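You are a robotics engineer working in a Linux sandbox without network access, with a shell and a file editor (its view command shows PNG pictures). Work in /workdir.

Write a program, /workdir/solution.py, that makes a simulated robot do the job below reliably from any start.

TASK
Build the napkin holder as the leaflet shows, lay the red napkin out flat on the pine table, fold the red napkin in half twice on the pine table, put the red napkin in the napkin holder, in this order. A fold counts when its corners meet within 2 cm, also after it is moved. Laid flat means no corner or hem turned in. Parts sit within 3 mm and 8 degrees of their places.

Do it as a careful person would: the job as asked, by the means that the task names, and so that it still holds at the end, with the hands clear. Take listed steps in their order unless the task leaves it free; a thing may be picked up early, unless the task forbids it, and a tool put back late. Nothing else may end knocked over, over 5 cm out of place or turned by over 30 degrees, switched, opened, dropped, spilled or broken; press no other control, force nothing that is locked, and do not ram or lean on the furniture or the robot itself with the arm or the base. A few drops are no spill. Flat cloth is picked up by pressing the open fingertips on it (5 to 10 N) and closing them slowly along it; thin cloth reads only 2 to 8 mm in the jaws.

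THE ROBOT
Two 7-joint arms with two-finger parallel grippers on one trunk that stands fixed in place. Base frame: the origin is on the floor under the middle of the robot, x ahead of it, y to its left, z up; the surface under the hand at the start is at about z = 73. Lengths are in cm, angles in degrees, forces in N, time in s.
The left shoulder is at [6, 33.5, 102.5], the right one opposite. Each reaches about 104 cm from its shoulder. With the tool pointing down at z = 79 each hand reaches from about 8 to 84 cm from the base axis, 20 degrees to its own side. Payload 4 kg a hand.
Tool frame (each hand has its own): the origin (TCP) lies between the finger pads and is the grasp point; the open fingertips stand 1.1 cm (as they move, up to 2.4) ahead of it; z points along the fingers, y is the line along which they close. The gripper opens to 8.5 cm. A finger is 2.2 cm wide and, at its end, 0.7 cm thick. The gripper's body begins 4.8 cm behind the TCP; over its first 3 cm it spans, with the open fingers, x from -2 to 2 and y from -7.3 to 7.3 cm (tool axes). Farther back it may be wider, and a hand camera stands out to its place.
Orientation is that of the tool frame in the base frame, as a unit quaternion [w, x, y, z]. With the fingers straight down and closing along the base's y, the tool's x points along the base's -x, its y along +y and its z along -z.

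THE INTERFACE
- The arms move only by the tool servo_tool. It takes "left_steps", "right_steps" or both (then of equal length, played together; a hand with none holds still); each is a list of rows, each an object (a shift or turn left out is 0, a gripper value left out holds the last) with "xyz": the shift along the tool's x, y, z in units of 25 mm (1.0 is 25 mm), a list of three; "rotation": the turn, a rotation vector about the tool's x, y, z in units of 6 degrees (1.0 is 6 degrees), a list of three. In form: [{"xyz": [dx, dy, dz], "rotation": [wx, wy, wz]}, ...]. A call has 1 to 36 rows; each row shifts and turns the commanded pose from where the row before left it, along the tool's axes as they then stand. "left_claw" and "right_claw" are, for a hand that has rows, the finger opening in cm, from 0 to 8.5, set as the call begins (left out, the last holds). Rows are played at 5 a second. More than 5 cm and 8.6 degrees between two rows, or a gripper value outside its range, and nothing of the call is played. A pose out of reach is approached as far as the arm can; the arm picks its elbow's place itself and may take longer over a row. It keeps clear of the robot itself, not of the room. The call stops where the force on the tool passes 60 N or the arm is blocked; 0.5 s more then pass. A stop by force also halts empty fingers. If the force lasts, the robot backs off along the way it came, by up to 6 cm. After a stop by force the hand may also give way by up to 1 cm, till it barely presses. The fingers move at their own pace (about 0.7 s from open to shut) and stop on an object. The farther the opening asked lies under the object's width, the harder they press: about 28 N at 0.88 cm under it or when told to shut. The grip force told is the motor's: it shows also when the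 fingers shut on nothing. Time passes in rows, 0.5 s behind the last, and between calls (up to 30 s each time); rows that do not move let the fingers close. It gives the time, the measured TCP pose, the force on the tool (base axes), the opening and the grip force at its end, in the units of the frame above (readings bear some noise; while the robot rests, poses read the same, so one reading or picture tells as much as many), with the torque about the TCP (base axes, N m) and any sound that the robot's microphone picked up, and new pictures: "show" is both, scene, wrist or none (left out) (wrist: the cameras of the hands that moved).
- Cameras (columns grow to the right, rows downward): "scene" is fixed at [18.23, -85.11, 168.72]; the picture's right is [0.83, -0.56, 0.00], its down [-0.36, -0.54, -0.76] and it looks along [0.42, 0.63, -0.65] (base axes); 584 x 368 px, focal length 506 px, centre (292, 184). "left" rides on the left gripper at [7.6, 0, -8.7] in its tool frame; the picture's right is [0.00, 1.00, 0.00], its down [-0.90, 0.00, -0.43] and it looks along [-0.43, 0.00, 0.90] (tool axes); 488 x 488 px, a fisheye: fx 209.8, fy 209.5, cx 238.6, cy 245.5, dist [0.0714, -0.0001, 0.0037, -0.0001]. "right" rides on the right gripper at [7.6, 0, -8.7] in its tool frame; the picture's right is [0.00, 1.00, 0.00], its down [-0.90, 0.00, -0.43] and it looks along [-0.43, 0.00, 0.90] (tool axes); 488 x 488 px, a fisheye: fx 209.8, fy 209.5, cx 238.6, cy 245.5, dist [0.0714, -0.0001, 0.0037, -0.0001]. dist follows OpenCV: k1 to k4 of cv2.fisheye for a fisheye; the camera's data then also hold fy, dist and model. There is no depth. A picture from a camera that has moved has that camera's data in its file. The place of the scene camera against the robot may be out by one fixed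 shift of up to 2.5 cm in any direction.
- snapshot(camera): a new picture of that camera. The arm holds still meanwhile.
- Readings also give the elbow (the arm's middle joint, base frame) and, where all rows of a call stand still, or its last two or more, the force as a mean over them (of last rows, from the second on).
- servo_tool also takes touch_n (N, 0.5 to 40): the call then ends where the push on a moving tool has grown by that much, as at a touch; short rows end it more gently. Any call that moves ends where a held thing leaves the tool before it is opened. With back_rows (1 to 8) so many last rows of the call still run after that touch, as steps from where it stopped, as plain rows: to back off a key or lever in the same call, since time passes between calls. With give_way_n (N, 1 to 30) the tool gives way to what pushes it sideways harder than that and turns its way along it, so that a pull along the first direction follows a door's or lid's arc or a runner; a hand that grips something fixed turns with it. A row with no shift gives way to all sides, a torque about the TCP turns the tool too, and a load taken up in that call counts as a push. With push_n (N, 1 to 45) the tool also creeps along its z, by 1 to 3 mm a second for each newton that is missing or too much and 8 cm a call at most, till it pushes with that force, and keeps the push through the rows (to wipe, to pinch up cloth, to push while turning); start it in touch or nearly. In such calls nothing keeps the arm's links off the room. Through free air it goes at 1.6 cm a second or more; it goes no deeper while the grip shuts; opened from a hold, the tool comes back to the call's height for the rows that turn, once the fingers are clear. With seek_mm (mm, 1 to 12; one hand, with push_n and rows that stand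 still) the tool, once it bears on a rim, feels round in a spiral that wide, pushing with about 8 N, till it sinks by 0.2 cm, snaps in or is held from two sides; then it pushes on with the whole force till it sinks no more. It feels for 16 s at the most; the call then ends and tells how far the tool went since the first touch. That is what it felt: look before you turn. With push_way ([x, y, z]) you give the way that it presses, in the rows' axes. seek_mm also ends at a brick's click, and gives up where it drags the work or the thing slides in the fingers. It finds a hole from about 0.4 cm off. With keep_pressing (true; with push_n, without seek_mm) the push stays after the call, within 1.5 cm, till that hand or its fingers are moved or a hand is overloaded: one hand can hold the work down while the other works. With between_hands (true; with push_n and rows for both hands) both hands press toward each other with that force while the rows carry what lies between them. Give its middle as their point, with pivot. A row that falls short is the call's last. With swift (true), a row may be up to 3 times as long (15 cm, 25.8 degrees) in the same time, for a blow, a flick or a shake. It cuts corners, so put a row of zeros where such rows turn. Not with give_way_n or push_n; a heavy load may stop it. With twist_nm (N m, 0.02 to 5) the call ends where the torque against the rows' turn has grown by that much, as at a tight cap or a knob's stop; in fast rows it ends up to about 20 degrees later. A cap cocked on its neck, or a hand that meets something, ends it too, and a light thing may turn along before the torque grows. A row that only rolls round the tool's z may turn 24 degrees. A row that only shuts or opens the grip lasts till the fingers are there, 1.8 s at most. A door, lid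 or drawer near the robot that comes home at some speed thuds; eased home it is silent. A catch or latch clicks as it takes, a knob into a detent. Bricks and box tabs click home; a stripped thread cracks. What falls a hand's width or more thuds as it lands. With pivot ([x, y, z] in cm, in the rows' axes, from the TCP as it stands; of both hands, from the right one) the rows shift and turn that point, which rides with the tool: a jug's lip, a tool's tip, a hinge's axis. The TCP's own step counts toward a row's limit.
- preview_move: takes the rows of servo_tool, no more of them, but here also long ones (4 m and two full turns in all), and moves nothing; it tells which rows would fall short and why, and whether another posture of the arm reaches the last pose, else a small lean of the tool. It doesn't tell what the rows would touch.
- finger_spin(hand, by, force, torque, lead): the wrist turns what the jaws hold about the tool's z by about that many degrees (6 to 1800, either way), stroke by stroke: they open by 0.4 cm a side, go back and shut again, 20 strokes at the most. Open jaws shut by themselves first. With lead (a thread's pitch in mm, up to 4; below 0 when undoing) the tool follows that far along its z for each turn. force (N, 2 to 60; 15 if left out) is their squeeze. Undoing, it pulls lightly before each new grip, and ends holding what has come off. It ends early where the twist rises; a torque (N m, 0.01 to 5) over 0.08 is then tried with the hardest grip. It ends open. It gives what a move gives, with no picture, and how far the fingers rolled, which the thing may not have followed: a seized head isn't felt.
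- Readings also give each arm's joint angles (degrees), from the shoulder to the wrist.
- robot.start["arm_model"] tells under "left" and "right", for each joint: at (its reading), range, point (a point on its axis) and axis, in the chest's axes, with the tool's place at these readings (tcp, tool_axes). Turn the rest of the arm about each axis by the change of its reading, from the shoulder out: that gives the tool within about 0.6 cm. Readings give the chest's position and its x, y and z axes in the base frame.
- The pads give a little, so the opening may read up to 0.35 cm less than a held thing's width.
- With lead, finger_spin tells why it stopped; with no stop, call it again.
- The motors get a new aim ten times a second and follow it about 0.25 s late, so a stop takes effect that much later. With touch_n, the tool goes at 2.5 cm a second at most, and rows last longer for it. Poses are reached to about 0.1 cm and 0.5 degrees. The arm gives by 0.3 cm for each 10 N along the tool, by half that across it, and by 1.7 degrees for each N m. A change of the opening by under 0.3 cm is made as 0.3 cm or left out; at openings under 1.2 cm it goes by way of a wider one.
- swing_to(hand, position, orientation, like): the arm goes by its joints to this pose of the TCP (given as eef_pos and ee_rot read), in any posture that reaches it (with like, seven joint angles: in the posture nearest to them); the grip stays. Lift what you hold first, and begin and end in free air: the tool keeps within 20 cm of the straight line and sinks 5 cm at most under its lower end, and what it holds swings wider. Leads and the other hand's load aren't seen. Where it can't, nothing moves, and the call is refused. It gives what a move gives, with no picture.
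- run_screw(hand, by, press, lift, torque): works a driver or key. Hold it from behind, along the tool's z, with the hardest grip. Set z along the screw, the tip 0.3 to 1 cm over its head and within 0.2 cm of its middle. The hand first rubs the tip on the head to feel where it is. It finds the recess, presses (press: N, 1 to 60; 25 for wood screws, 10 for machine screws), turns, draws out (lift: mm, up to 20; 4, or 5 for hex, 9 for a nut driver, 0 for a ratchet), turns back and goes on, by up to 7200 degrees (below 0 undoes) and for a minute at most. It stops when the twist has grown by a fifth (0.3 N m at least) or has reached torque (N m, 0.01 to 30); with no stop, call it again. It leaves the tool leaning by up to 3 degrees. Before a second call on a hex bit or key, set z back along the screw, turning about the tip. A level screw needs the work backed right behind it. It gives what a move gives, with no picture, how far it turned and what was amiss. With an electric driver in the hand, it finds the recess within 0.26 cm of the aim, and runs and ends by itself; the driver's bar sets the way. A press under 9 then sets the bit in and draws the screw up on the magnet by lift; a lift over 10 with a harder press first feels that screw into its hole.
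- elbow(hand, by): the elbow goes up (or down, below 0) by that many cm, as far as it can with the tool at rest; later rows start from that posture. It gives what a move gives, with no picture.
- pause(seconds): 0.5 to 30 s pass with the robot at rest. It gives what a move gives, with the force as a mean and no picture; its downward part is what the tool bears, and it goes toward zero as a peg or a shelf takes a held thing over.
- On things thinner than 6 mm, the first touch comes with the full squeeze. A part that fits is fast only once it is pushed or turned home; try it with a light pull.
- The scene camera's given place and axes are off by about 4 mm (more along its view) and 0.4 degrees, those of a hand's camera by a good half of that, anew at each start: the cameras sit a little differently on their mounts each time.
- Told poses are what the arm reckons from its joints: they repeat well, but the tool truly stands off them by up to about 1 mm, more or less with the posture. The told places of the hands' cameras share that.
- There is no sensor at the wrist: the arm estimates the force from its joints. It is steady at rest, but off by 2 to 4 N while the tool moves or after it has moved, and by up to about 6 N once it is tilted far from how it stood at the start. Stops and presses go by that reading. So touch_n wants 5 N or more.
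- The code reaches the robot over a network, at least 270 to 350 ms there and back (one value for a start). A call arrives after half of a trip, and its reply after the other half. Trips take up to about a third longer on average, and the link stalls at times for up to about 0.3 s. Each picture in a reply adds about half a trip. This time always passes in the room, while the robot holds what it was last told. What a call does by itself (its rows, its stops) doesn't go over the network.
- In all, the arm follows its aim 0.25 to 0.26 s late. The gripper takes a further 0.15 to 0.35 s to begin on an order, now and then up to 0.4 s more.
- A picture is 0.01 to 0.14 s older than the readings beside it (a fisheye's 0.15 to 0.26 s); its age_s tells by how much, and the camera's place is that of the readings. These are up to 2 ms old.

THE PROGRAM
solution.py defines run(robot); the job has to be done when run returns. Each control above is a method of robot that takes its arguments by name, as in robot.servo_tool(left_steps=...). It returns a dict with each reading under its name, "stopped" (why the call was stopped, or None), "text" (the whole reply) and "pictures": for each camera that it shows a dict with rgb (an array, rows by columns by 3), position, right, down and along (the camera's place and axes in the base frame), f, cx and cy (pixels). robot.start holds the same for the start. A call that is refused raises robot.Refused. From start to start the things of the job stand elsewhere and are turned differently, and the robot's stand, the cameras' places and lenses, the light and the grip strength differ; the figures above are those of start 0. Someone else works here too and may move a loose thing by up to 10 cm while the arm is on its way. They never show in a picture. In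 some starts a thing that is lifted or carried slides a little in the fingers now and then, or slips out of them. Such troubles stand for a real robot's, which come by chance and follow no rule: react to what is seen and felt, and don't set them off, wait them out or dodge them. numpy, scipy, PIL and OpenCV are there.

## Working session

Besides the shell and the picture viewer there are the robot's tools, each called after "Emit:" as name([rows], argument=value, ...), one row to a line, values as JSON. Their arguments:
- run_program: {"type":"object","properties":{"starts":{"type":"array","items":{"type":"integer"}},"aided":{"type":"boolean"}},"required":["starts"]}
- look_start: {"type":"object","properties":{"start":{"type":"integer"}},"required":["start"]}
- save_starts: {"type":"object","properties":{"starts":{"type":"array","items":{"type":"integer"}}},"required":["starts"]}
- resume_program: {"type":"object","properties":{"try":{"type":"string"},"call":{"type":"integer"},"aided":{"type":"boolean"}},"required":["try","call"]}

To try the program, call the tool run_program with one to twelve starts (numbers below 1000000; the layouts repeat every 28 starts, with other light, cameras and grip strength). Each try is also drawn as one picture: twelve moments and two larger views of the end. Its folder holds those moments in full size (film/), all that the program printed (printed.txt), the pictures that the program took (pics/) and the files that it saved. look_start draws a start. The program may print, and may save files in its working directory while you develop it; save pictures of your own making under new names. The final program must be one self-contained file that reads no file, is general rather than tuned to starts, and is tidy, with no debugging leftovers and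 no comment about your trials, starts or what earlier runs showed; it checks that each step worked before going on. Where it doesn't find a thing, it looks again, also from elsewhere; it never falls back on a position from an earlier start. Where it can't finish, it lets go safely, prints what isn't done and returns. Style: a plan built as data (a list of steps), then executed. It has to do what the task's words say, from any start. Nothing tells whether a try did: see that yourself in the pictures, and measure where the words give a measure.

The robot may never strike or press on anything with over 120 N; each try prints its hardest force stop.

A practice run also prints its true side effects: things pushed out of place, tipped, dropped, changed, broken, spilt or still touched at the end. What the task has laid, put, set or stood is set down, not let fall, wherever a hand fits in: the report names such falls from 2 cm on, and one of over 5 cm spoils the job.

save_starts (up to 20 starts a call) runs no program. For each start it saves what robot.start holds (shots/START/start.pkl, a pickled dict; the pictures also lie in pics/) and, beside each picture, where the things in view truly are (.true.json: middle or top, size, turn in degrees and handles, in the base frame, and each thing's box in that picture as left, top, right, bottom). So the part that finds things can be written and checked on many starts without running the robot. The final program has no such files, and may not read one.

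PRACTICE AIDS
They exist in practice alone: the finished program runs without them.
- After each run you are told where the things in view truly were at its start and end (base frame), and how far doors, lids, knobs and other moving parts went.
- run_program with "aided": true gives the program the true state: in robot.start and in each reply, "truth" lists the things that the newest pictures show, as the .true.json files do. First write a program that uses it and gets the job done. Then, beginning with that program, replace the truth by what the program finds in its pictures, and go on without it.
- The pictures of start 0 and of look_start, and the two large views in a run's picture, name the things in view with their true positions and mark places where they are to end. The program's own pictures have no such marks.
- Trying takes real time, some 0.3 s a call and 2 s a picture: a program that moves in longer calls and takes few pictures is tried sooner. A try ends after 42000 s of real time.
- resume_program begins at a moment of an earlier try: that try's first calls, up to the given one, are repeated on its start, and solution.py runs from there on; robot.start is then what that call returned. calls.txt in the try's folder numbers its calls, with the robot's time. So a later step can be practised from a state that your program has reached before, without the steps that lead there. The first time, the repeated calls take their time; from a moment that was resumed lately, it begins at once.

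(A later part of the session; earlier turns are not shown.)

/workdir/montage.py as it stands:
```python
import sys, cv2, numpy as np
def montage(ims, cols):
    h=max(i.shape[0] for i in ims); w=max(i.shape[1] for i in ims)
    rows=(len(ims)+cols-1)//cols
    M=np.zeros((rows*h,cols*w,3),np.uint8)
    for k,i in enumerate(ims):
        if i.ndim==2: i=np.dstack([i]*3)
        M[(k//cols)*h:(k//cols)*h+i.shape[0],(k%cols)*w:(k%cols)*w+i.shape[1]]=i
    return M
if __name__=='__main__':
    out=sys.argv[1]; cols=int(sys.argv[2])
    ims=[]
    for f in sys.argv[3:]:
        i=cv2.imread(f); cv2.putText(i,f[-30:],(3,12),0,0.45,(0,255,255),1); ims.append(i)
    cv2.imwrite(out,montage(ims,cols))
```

View /workdir/v/a.png

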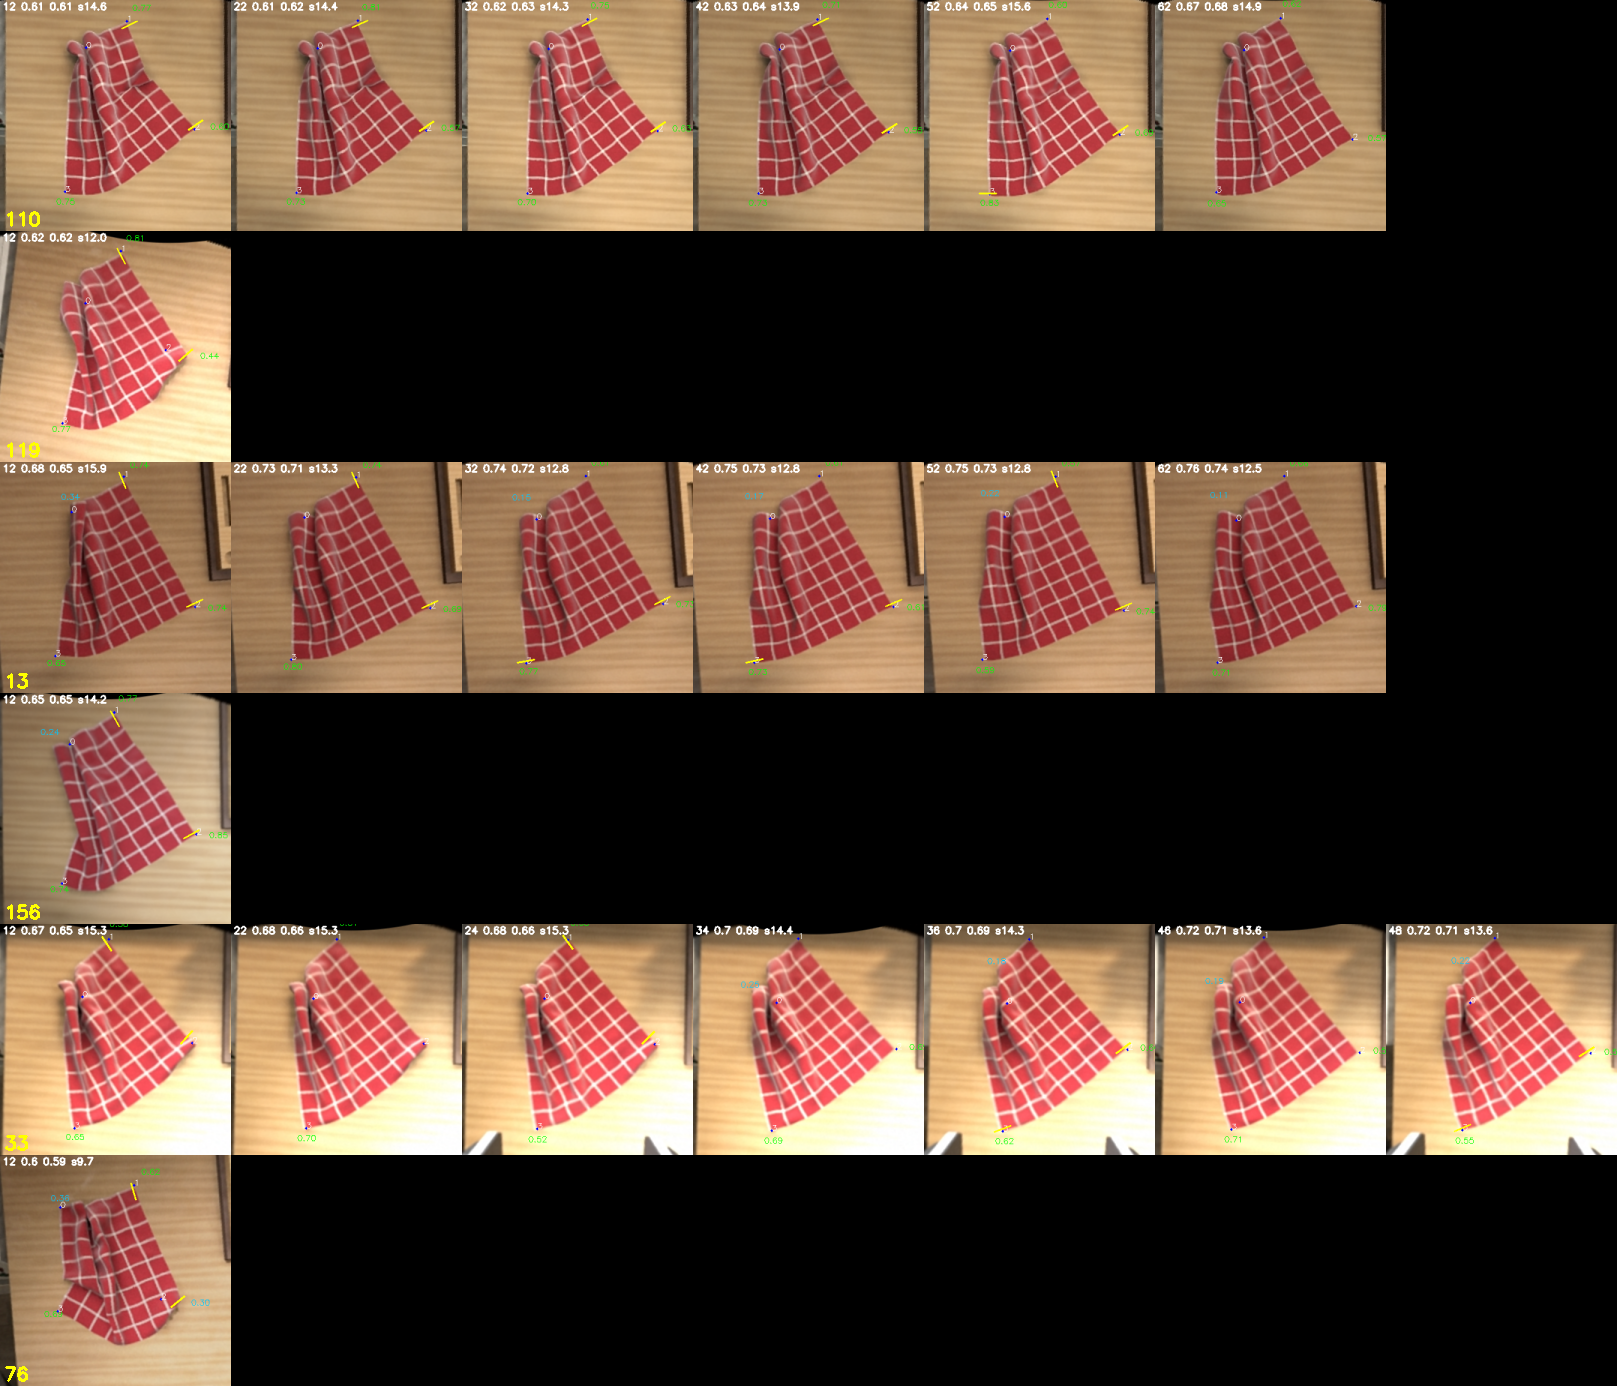

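```bash
cd /workdir; ls; ls src dev; wc -l src/*.py dev/*.py solution.py; cat solution.py; cat dev/dv.py dev/off.py
```

```text
__pycache__
dev
montage.py
pics
runs
shots
solution.py
src
start0
tab.py
v
dev:
__pycache__
cl.py
dv.py
head1.py
i_cloth_v1.py
inhand.py
lg.sh
mounts.pkl
off.py
rows.sh
scn.sh
show.py
sol_build.py
t_col.py
t_h2.py
t_held.py
t_holder.py
t_n0.py
t_n1.py
t_n2.py
t_n3.py
t_parts.py
t_w.py
t_w2.py
tops.sh
xl.py
z.py

src:
a_base.py
b_rig.py
c_view.py
d_holder.py
e_parts.py
f_grips.py
g_build.py
h_napkin.py
i_cloth.py
   146 src/a_base.py
   130 src/b_rig.py
   138 src/c_view.py
   107 src/d_holder.py
   218 src/e_parts.py
    90 src/f_grips.py
   393 src/g_build.py
   170 src/h_napkin.py
   239 src/i_cloth.py
     1 dev/cl.py
    75 dev/dv.py
    42 dev/head1.py
   254 dev/i_cloth_v1.py
     8 dev/inhand.py
    26 dev/off.py
    13 dev/show.py
    13 dev/sol_build.py
     2 dev/t_col.py
     9 dev/t_h2.py
    11 dev/t_held.py
    13 dev/t_holder.py
     9 dev/t_n0.py
     7 dev/t_n1.py
     6 dev/t_n2.py
     9 dev/t_n3.py
    16 dev/t_parts.py
    20 dev/t_w.py
    47 dev/t_w2.py
    40 dev/xl.py
    15 dev/z.py
    12 solution.py
  2279 total
exec(open('/workdir/dev/off.py').read())
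import os
V=int(os.getcwd().split('start')[-1])//28
BITE,NIP,NIP_FORCE=[(1.0,3,7),(1.7,3,7),(2.35,3.5,7),(1.0,3,13),(1.7,3,13),(2.35,3.5,13)][V%6]
def run(robot):
    global SPY
    SPY=spy=Spy(robot); rig=Rig(spy); b=dev_builder(rig,spy)
    rig.follow({'left':[PARK['left']],'right':[([50,-15,99],attitude(15,15,15))]})
    s=Spreader(rig,b)
    sp=s.look(s.spot(8,34)); s.fetch(sp); sp=s.look()
    for k in range(5):
        s.spread_once(sp); sp=s.look()
# development helpers: loads the sources, logs every call to log.txt
import glob, time, pickle
for _f in sorted(glob.glob('/workdir/src/*.py')): exec(compile(open(_f).read(),_f,'exec'))
class Spy:
    def __init__(s,robot):
        s._r=robot; s.start=robot.start; s.Refused=robot.Refused; s.truth=robot.start.get('truth'); s.n=0; s.t0=time.time(); s.f=open('log.txt','w')
        for c in HANDS:
            if c not in s.start['pictures']: s.start['pictures'][c]=s.snapshot(camera=c)['pictures'][c]
    def say(s,*a): print(*a,file=s.f,flush=True)
    def things(s,name): return [t for t in s.truth or [] if name in t['name']]
    def nap(s): return s.things('red napkin')[0]
    def corners(s): return np.array(s.nap()['own_corners'])
    def __getattr__(s,name):
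        def f(**kw):
            r=getattr(s._r,name)(**kw); s.n+=1
            if r.get('truth'):
                names={t['name'] for t in r['truth']}
                s.truth=r['truth']+[t for t in s.truth or [] if t['name'] not in names]
            hs=[h for h in HANDS if h+'_steps' in kw or kw.get('hand')==h]
            o={k:(len(v) if k.endswith('steps') else np.round(v,2).tolist() if not isinstance(v,(str,bool)) else v) for k,v in kw.items()}
            if 'clock' in r:
                s.say(s.n,name[:5],o,'t',r['clock'],'real',round(time.time()-s.t0),(r['stopped'] or '')[:90],*[f"| {h[0]} {r[h+'_eef_pos']} w {r[h+'_width']} g {r[h+'_grip_force']} F {r[h+'_contact_force']} j {np.round(r[h+'_joint angles']).astype(int).tolist()}" for h in hs],*['## '+l[:200] for l in r['text'].split('\n') if not l.startswith(('clock','left_','right_','chest','left joints allow','right joints allow','stopped in row'))])
            else: s.say(s.n,name,o,r['text'][:200])
            if r['pictures']:
                s.last=r['pictures']
                for c,p in r['pictures'].items():
                    if c!='scene' and 'left_eef_pos' in r:
                        w,x,y,z=r[c+'_ee_rot']; p['tool']=(np.array(r[c+'_eef_pos']),Rotation.from_quat([x,y,z,w]).as_matrix()); p['opening']=r[c+'_width']
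                pickle.dump((r['pictures'],r.get('truth')),open(f'pic_{s.n:03d}.pkl','wb'))
            return r
        return f
def shot(spy,cam='scene',tag=''):
    r=spy.snapshot(camera=cam)
    if spy.things('red napkin'):
        c=spy.corners(); d=lambda a,b:round(norm(c[a]-c[b]),1)
        print(spy.n,tag,c.tolist(),spy.nap()['lies_open'],'top',spy.nap()['top_z'],'sides',d(0,1),d(1,2),d(2,3),d(3,0),'diag',d(0,2),d(1,3))
    return r['pictures'][cam]
SPY=None
def dbg(*a):
    if SPY: SPY.say('   >>',*a)
def top(v,mid,half=24,cell=0.1,z=73.1):
    return np.clip(v.sample(v.rgb,Grid(mid,half,cell).points(z)),0,255).astype(np.uint8)[::-1,::-1,::-1].copy()
def _P(xy): return tuple(int(round(x)) for x in (LAST['n']-LAST['g'].cells(xy))[::-1])
LAST={}
def draw(sp,v,half=24,mid=None,truth=None,tag=''):
    mid=sp.middle if mid is None else mid
    g=Grid(mid,half,0.125); im=top(v,mid,half,0.125); LAST.update(g=g,n=g.shape[0]-1,im=im); P=_P
    for c in sp.points:
        col=(0,255,0) if c.plain>0.4 else (255,200,0)
        if c.plain>0.08: cv2.putText(im,f'{c.plain:.2f}',P(c.point(-2,-2)),0,0.45,col,1)
    for k,c in enumerate(truth if truth is not None else []): cv2.circle(im,P(c),2,(255,0,0),-1); cv2.putText(im,str(k),P(c),0,0.45,(255,255,255),1)
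    a,b=sp.shortfall(); cv2.putText(im,f'{tag} {sp.area/SIDE**2:.2f} s{norm(a-b):.1f}',(4,16),0,0.55,(255,255,255),2)
    return im
def dbg_look(sp,v):
    if not SPY or sp.area<30: return
    t=SPY.things('red napkin'); c=SPY.corners() if t else None
    im=draw(sp,v,truth=c,tag=f"{SPY.n} {t[0]['lies_open'] if t else ''}"); LAST['f']=f'top_{SPY.n:03d}.png'; cv2.imwrite(LAST['f'],im)
    if t:
        d=lambda a,b:round(norm(c[a]-c[b]),1)
        dbg('look',c.tolist(),t[0]['lies_open'],'top',t[0]['top_z'],'sides',d(0,1),d(1,2),d(2,3),d(3,0),'diag',d(0,2),d(1,3))
def dbg_pair(pair):
    if not SPY: return
    for h in pair: cv2.line(LAST['im'],_P(h.point-1.75*h.closing),_P(h.point+1.75*h.closing),(0,255,255),2)
    cv2.imwrite(LAST['f'],LAST['im'])
def dev_builder(rig,spy,built=False):
    b=Builder(rig); rig.call('snapshot',camera='scene'); h=[t for t in spy.truth if t['name']=='napkin holder' and 'centre' in t][0]
    b.holder=b.frame=Holder(np.array(h['centre'][:2]),h['yaw']+90)
    b.filled=[*SLOTS,*HOLES]
    return b
def dbg_scene(tag):
    if not SPY or not SPY.truth: return
    r=SPY.snapshot(camera='scene'); c=SPY.corners(); o=[]
    for h in HANDS:
        w,x,y,z=r[h+'_ee_rot']; R=Rotation.from_quat([x,y,z,w]).as_matrix(); l=(c-r[h+'_eef_pos'])@R-(0,0,2.45); k=np.linalg.norm(l,axis=1).argmin(); o+=[int(k),np.round(l[k],1).tolist()]
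    dbg(tag,SPY.n,*o,'z',c[:,2].tolist())
# offline helpers
exec(open('/workdir/dev/dv.py').read())
import sys; sys.path.insert(0,'/workdir')
from montage import montage
def load(run,n):
    d=sorted(glob.glob(f'/workdir/runs/*{run}'))[-1]
    return pickle.load(open(f'{d}/pic_{n:03d}.pkl','rb'))
def named(t,name): return [x for x in t if name in x['name'] and 'centre' in x and 'leaflet' not in x['name']]
def bgr(a): return np.clip(a,0,255).astype(np.uint8)[...,::-1].copy()
STARTS=[2,5,6,7,8,13,16,20,22,25,26,27]

CAM=np.array([[0,1,0],[-0.903,0,-0.43],[-0.43,0,0.903]]).T
def mkview(pic,opening=8.5,mount=np.zeros(6)):
    told=np.column_stack([pic[k] for k in ("right","down","along")]); R=told@CAM.T
    return View(pic,pic.get('tool',(np.array(pic['position'])-R@[7.6,0,-8.7],R)),pic.get('opening',opening),mount)
def centre(p): return p.points([0,0,2.1 if p.shape is FENCE else 3.2])
def cmp(p,t):
    ts=named(t,p.shape.name); b=min(ts,key=lambda x:norm(centre(p)-x['centre']))
    dy=wrap(heading(p.axes[:,0])-b['yaw'],180) if p.shape is FENCE else 0
    return f"{np.round(centre(p)-b['centre'],1).tolist()} y{dy:.0f} t{p.tilt:.0f}/{b['tilt']} m{p.match:.2f}"
def overlay(v,parts):
    im=cv2.resize(bgr(v.rgb),None,fx=2,fy=2)
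    for p in parts:
        s=cv2.resize(silhouette(v,p,np.zeros(2,int),np.array([488,488])),None,fx=2,fy=2)
        cs,_=cv2.findContours((s>0.5).astype(np.uint8),cv2.RETR_LIST,cv2.CHAIN_APPROX_NONE); cv2.drawContours(im,cs,-1,(255,0,255),1)
    return im
```

```bash
cd /workdir; cat src/a_base.py src/b_rig.py src/c_view.py
```

```text
"""Builds the napkin holder, lays the red napkin flat, folds it twice and puts it in the holder.

Lengths are in cm and angles in degrees; places are in the robot's base frame.
"""
import copy
import itertools
from dataclasses import dataclass, replace
from functools import cached_property

import cv2
import numpy as np
from scipy import ndimage, optimize
from scipy.spatial.transform import Rotation

TABLE_Z = 73.0
HANDS = ("left", "right")
OTHER = {"left": "right", "right": "left"}
SHOULDER = {"left": np.array([6.0, 33.5, 102.5]), "right": np.array([6.0, -33.5, 102.5])}
UPPER_ARM, FOREARM, WRIST_TO_TCP = 42.1, 31.4, 31.0
WRIST_REACH = 72.3
WIDE = 8.5
UP = np.array([0.0, 0.0, 1.0])
DOWN = np.diag([-1.0, 1.0, -1.0])


class Trouble(Exception):
    """A step can't be finished."""


# ---------------------------------------------------------------- geometry

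def unit(v):
    v = np.asarray(v, float)
    return v / max(np.linalg.norm(v), 1e-9)


def norm(v):
    return float(np.linalg.norm(v))


def heading(v):
    return float(np.degrees(np.arctan2(v[1], v[0])))


def toward(angle):
    """The level unit vector with that heading."""
    return np.array([np.cos(np.radians(angle)), np.sin(np.radians(angle)), 0.0])


def wrap(angle, period=360.0):
    return (angle + period / 2) % period - period / 2


def at(xy, z):
    return np.array([xy[0], xy[1], z], float)


def turn(axis, angle):
    return Rotation.from_rotvec(unit(axis) * np.radians(angle)).as_matrix()


def rotation(vector):
    """The rotation matrix of a rotation vector in degrees."""
    return Rotation.from_rotvec(np.radians(vector)).as_matrix()


def rotation_vector(R):
    return np.degrees(Rotation.from_matrix(R).as_rotvec())


def attitude(yaw, lean=0.0, lean_heading=0.0):
    """Tool axes: fingers down, camera toward `yaw`, then the fingers swung out toward `lean_heading`."""
    return turn(toward(lean_heading - 90), lean) @ turn(UP, yaw + 180) @ DOWN


def split_attitude(R):
    """The yaw and the lean (a level rotation vector) that `attitude` would build R from."""
    axis = np.cross(-UP, R[:, 2])
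    lean = unit(axis) * np.degrees(np.arctan2(norm(axis), -R[2, 2]))
    return heading((rotation(-lean) @ R)[:, 0]), lean


def wrist_of(p, R):
    return np.asarray(p) - WRIST_TO_TCP * R[:, 2]


def stretch(hand, p, R):
    """How far the wrist is from the shoulder at this tool pose."""
    return norm(wrist_of(p, R) - SHOULDER[hand])


def bearing(hand, p):
    return heading(np.asarray(p)[:2] - SHOULDER[hand][:2])


def wrist_bend(hand, p, R):
    """The angle between the forearm and the fingers, with the elbow up."""
    reach = stretch(hand, p, R)
    out = (wrist_of(p, R) - SHOULDER[hand]) / reach
    along = min((reach ** 2 + FOREARM ** 2 - UPPER_ARM ** 2) / (2 * reach), FOREARM)
    forearm = along * out - np.sqrt(max(FOREARM ** 2 - along ** 2, 0)) * unit(UP - out[2] * out)
    return float(np.degrees(np.arccos(np.clip(unit(forearm) @ R[:, 2], -1, 1))))


def reachable(hand, p, R, reach=WRIST_REACH):
    roll = wrap(split_attitude(R)[0] - bearing(hand, wrist_of(p, R)))
    return 30 < stretch(hand, p, R) <= reach and abs(roll) < 150 and wrist_bend(hand, p, R) < 112


def drawn_in(hand, p, R):
    """The point itself or, if the arm is too short for it, the nearest one at its height toward the shoulder."""
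    p = np.array(p, float)
    while stretch(hand, p, R) > WRIST_REACH + 0.5 and norm((wrist_of(p, R) - SHOULDER[hand])[:2]) > 1:
        p -= 0.2 * toward(bearing(hand, wrist_of(p, R)))
    return p


def lean_to_reach(hand, p, yaw, lean_heading, least=0.0, reach=WRIST_REACH - 2):
    """The attitude with the least lean toward that heading with which the hand reaches p, or None."""
    for lean in np.arange(least, 66.0, 1.0):
        R = attitude(yaw, lean, lean_heading)
        if stretch(hand, p, R) <= reach:
            return R
    return None


def fingertip(opening):
    """How far ahead of the TCP the fingertips stand."""
    return float(np.sqrt(5.69 ** 2 - (opening / 2 - 0.54) ** 2) - 3.21)


def gripper_boxes(opening):
    """Fingertip, pad, link, knuckles, body and camera as boxes (low and high corner) on the tool's +y side."""
    inner, tip = opening / 2, fingertip(opening)
    return np.array([[(-1.1, inner, tip - 3.9), (1.1, inner + 0.8, tip)],
                     [(-1.1, inner, tip - 3.9), (1.1, inner + 1.3, tip - 2.0)],
                     [(-1.4, inner, tip - 7.0), (1.4, inner + 2.7, tip - 3.9)],
                     [(-2.0, -7.3, -7.8), (2.0, 7.3, -4.5)],
                     [(-4.5, -4.5, -32.0), (4.5, 4.5, -7.8)],
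                     [(3.0, -3.0, -14.0), (10.0, 3.0, -7.0)]])


def gripper_gaps(points, boxes):
    """The distance of points (in the tool's axes) from the gripper; negative inside it."""
    points = np.stack([points[..., 0], np.abs(points[..., 1]), points[..., 2]], -1)[..., None, :]
    return np.maximum(boxes[:, 0] - points, points - boxes[:, 1]).max(-1).min(-1)


# ---------------------------------------------------------------- the arms

class Rig:
    """Absolute moves and pictures on top of the robot's relative rows."""

    def __init__(self, robot):
        self.robot = robot
        self.reading = robot.start
        self.mounts = {hand: np.zeros(6) for hand in HANDS}
        self.cameras = {}
        for hand in HANDS:
            (p, R), (origin, axes) = self.pose(hand), told_pose(robot.start["pictures"][hand])
            self.cameras[hand] = (origin - p) @ R, R.T @ axes

    def call(self, control, **arguments):
        reply = getattr(self.robot, control)(**arguments)
        if "left_eef_pos" in reply:
            self.reading = reply
        return reply

    def pose(self, hand):
        w, x, y, z = self.reading[hand + "_ee_rot"]
        return np.array(self.reading[hand + "_eef_pos"], float), Rotation.from_quat([x, y, z, w]).as_matrix()

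    def place(self, hand):
        return self.pose(hand)[0]

    def opening(self, hand):
        return self.reading[hand + "_width"]

    def force(self, hand):
        return np.array(self.reading[hand + "_contact_force"], float)

    def joints(self, hand):
        return np.array(self.reading[hand + "_joint angles"], float)

    def _wound_yaw(self, hand):
        """The present yaw, with the whole turns that keep the last joint's stop out of any yaw change."""
        p, R = self.pose(hand)
        roll = self.joints(hand)[6] * (-1 if hand == "left" else 1)
        guess = bearing(hand, wrist_of(p, R)) + roll
        return guess + wrap(split_attitude(R)[0] - guess)

    def paths(self, ways, step, swivel):
        """Row-by-row poses through each hand's waypoints; the hands pass their waypoints together."""
        keys = {}
        for hand, way in ways.items():
            p, R = self.pose(hand)
            keys[hand] = [np.r_[p, self._wound_yaw(hand), split_attitude(R)[1]]]
            for p, goal in way:
                R = R if goal is None else goal
                yaw, lean = split_attitude(R)
                last, middle = keys[hand][-1][3], bearing(hand, wrist_of(p, R))
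                near = abs(wrap(yaw - last)) < 40
                keys[hand].append(np.r_[p, last + wrap(yaw - last) if near else middle + wrap(yaw - middle), lean])
        poses = {hand: [self.pose(hand)] for hand in ways}
        for k in range(len(next(iter(ways.values())))):
            legs = {hand: keys[hand][k + 1] - keys[hand][k] for hand in ways}
            count = int(max(max(norm(d[:3]) / step, (abs(d[3]) + norm(d[4:])) / swivel) for d in legs.values())) + 1
            for hand, i in itertools.product(ways, range(1, count + 1)):
                key = keys[hand][k] + legs[hand] * i / count
                poses[hand].append((key[:3], rotation(key[4:]) @ attitude(key[3])))
        return poses

    @staticmethod
    def rows(poses):
        return [{"xyz": (R0.T @ (p1 - p0) / 2.5).tolist(), "rotation": (rotation_vector(R0.T @ R1) / 6).tolist()}
                for (p0, R0), (p1, R1) in zip(poses, poses[1:])]

    def follow(self, ways, step=4.0, swivel=8.0, claws=None, **options):
        """Moves the hands through their waypoints (place, attitude or None); tells why it stopped, if it did."""
        poses = self.paths(ways, step, swivel)
        rows = {hand: self.rows(poses[hand]) for hand in ways}
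        claws = {hand + "_claw": float(width) for hand, width in (claws or {}).items()}
        for first in range(0, len(next(iter(rows.values()))), 36):
            steps = {hand + "_steps": part[first:first + 36] for hand, part in rows.items()}
            stopped = self.call("servo_tool", **steps, **claws, **options)["stopped"]
            if stopped:
                return stopped
        if not any(self.off(hand, poses[hand][-1]) for hand in ways) or "push_n" in options:
            return None
        return "fell short"

    def off(self, hand, pose):
        p, R = self.pose(hand)
        return norm(p - pose[0]) > 1.0 or norm(rotation_vector(R.T @ pose[1])) > 4

    def can_follow(self, hand, way):
        rows = self.rows(self.paths({hand: way}, 25, 40)[hand])
        return "would fall short" not in self.call("preview_move", **{hand + "_steps": rows})["text"]

    def move(self, hand, p, R=None, claw=None, **options):
        return self.follow({hand: [(np.asarray(p, float), R)]}, claws=None if claw is None else {hand: claw}, **options)

    def shift(self, hand, by, **options):
        return self.move(hand, self.place(hand) + by, **options)

    def stay(self, hands, count=1, claw=None, **options):
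        """Rows that stand still, for the fingers to move or the tool to press."""
        for hand in hands:
            options[hand + "_steps"] = [{"xyz": [0, 0, 0]}] * count
            if claw is not None:
                options[hand + "_claw"] = float(claw)
        return self.call("servo_tool", **options)["stopped"]

    def over(self, hand, p, R, height):
        """Waypoints that go up, across with the TCP at `height` at least, and down to a pose."""
        here, now = self.pose(hand)
        way = [(drawn_in(hand, at(here, height), now), now)] if here[2] < height - 1 else []
        way += [(drawn_in(hand, at(p, height), R), R)] if p[2] < height - 1 else []
        return way + [(drawn_in(hand, p, R), R)]

    def travel(self, hand, p, R, height=88.0, claw=None):
        return self.follow({hand: self.over(hand, p, R, height)}, claws=None if claw is None else {hand: claw})

    def view(self, hand):
        """A picture from the hand's camera, taken at rest."""
        picture = self.call("snapshot", camera=hand)["pictures"][hand]
        origin, axes = told_pose(picture)
        R = axes @ self.cameras[hand][1].T
        return View(picture, (origin - R @ self.cameras[hand][0], R), self.opening(hand), self.mounts[hand])

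    def look_down(self, hand, camera, yaw=None, lean=15.0, claw=None):
        """Takes a picture with the camera at this place, or as near to it as the arm goes."""
        out = bearing(hand, camera)
        R = attitude(out if yaw is None else yaw, lean, out)
        self.travel(hand, camera - R @ self.cameras[hand][0], R, claw=claw)
        return self.view(hand)


# ---------------------------------------------------------------- pictures

def disc(radius):
    return cv2.getStructuringElement(cv2.MORPH_ELLIPSE, (2 * radius + 1,) * 2)


def told_pose(picture):
    left, _, right = np.linalg.svd(np.column_stack([picture[key] for key in ("right", "down", "along")]))
    return np.asarray(picture["position"], float), left @ right


class View:
    """A hand camera's picture. `mount` corrects the camera's told place (cm) and axes (degrees)."""

    def __init__(self, picture, tool, opening, mount):
        self.picture, self.tool, self.opening = picture, tool, opening
        self.rgb = np.asarray(picture["rgb"], np.float32)
        self.focal = np.array([picture["f"], picture["fy"]])
        self.centre = np.array([picture["cx"], picture["cy"]])
        self.distortion = np.asarray(picture["dist"], float)
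        self.set_mount(mount)

    @cached_property
    def shade(self):
        return np.log(self.rgb.mean(-1) + 20)

    @cached_property
    def clear(self):
        """1 where the picture shows the room, 0 where it shows the gripper or the lens's dark rim."""
        p, R = self.tool
        pixels = np.stack(np.indices(self.rgb.shape[:2])[::-1], -1)[::2, ::2]
        origin, rays = (self.origin - p) @ R, self.rays(pixels) @ R
        clear = np.linalg.norm(pixels - self.centre, axis=-1) < 1.15 * self.focal[0]
        for x in (1.4, 0.0, -1.1):
            crossings = origin + rays * ((x - origin[0]) / np.minimum(rays[..., :1], -1e-3))
            clear &= gripper_gaps(crossings, gripper_boxes(self.opening)) > 0.3
        return cv2.resize(clear.astype(np.float32), self.rgb.shape[1::-1])

    @cached_property
    def logs(self):
        return np.log(cv2.GaussianBlur(self.rgb, (0, 0), 0.7) + 8).transpose(2, 0, 1)

    @cached_property
    def redness(self):
        """About 1 on the red cloth, about 0 on wood and on white."""
        red, green, blue = np.log(self.rgb + 8).transpose(2, 0, 1)
        return cv2.GaussianBlur(red - 2 * green + blue, (0, 0), 0.6)

    @cached_property
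    def any_green(self):
        red, green, blue = self.logs
        tint = green - 0.75 * red - 0.25 * blue - 0.1 * np.maximum(green - 4.4, -0.7)
        return np.clip((tint - 0.04) / 0.14, 0, 1) * (self.clear > 0.5)

    @cached_property
    def green(self):
        """How green each pixel is, leaving out patches too large to be trees."""
        count, labels, boxes, middles = cv2.connectedComponentsWithStats(np.uint8(self.any_green > 0.3))
        scale = np.linalg.norm(self.on_level(middles, TABLE_Z + 3) - self.origin, axis=1) / self.focal[0]
        cloth = (boxes[:, cv2.CC_STAT_AREA] * scale ** 2 > 45) & (np.arange(count) > 0)
        return self.any_green * (1 - cv2.dilate(np.uint8(cloth[labels]), disc(4)))

    @cached_property
    def true_red(self):
        """The red channel's logarithm, with overexposed wood made as red as the rest of the wood."""
        red, green, blue = self.logs
        seen, yellow = self.clear > 0.5, np.clip((green - blue - 0.04) / 0.05, 0, 1)
        tops = (np.clip((c - max(np.percentile(c[seen], 99.5), 5.4) + 0.055) / 0.03, 0, 1) for c in (red, green))
        full_red, full_green = (cv2.dilate(np.float32(top), disc(1)) * yellow for top in tops)
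        wood = seen & (full_red == 0) & (red > 4.6) & (red - blue > 0.2)
        green = green + full_green * np.maximum(blue + np.median(np.r_[(green - blue)[wood], 0.28]) - green, 0)
        return red + full_red * np.maximum(green + np.median(np.r_[(red - green)[wood], 0.2]) - red, 0)

    @cached_property
    def white(self):
        """How far each pixel stands out, in blue against red, from the wood and the board round it."""
        red, blue, seen = self.true_red, self.logs[2], self.clear > 0.5
        tint = np.float32(blue - red + 0.15 * np.minimum(red, np.percentile(red[seen], 40)))
        usable = (cv2.dilate(self.any_green, disc(1)) < 0.6) & seen
        smooth = cv2.GaussianBlur(tint, (0, 0), 1.5)
        crest = cv2.dilate(np.where(usable, smooth, np.float32(-9)), disc(7))
        ground = np.where(usable, cv2.erode(crest, disc(7)), np.float32(9))
        ground = cv2.dilate(cv2.erode(ground, disc(30)), disc(30))
        return np.clip((tint - ground - 0.03) / np.clip(crest - ground - 0.05, 0.13, 0.18), 0, 1) * usable

    def set_mount(self, mount):
        self.mount = mount
        origin, axes = told_pose(self.picture)
        self.origin, self.axes = origin + axes @ mount[:3], axes @ rotation(mount[3:])

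    def project(self, points):
        local = (np.asarray(points, float) - self.origin) @ self.axes
        radius = np.maximum(np.hypot(local[..., 0], local[..., 1]), 1e-9)
        angle = np.arctan2(radius, local[..., 2])
        bent = angle * np.polyval(np.r_[self.distortion[::-1], 1.0], angle * angle)
        return local[..., :2] * (bent / radius)[..., None] * self.focal + self.centre

    def rays(self, pixels):
        flat = (np.asarray(pixels, float) - self.centre) / self.focal
        bent = np.maximum(np.hypot(flat[..., 0], flat[..., 1]), 1e-9)
        angle = bent
        for _ in range(8):
            angle = bent / np.polyval(np.r_[self.distortion[::-1], 1.0], angle * angle)
        local = np.concatenate([flat * (np.sin(angle) / bent)[..., None], np.cos(angle)[..., None]], -1)
        return local @ self.axes.T

    def on_level(self, pixels, z):
        rays = self.rays(pixels)
        return self.origin + rays * ((z - self.origin[2]) / np.minimum(rays[..., 2], -1e-3))[..., None]

    def sample(self, image, points):
        """The image's values where these points are seen."""
        pixels = self.project(points).astype(np.float32)
        flat = pixels.reshape(-1, 2)
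        padded = np.resize(flat, (-(-len(flat) // 1024), 1024, 2))
        values = cv2.remap(image, padded, None, cv2.INTER_LINEAR)
        return values.reshape(-1, *image.shape[2:])[:len(flat)].reshape(pixels.shape[:-1] + image.shape[2:])


class Grid:
    """Square cells on a level plane; rows run along x, columns along y."""

    def __init__(self, middle, half_size, cell):
        self.cell = cell
        self.corner = np.asarray(middle, float)[:2] - half_size
        self.shape = (int(2 * half_size / cell) + 1,) * 2

    def points(self, z):
        xy = self.xy(np.stack(np.indices(self.shape), -1))
        return np.concatenate([xy, np.full(self.shape + (1,), z)], -1)

    def xy(self, cells):
        return self.corner + np.asarray(cells, float) * self.cell

    def cells(self, xy):
        return (np.asarray(xy, float)[..., :2] - self.corner) / self.cell
```

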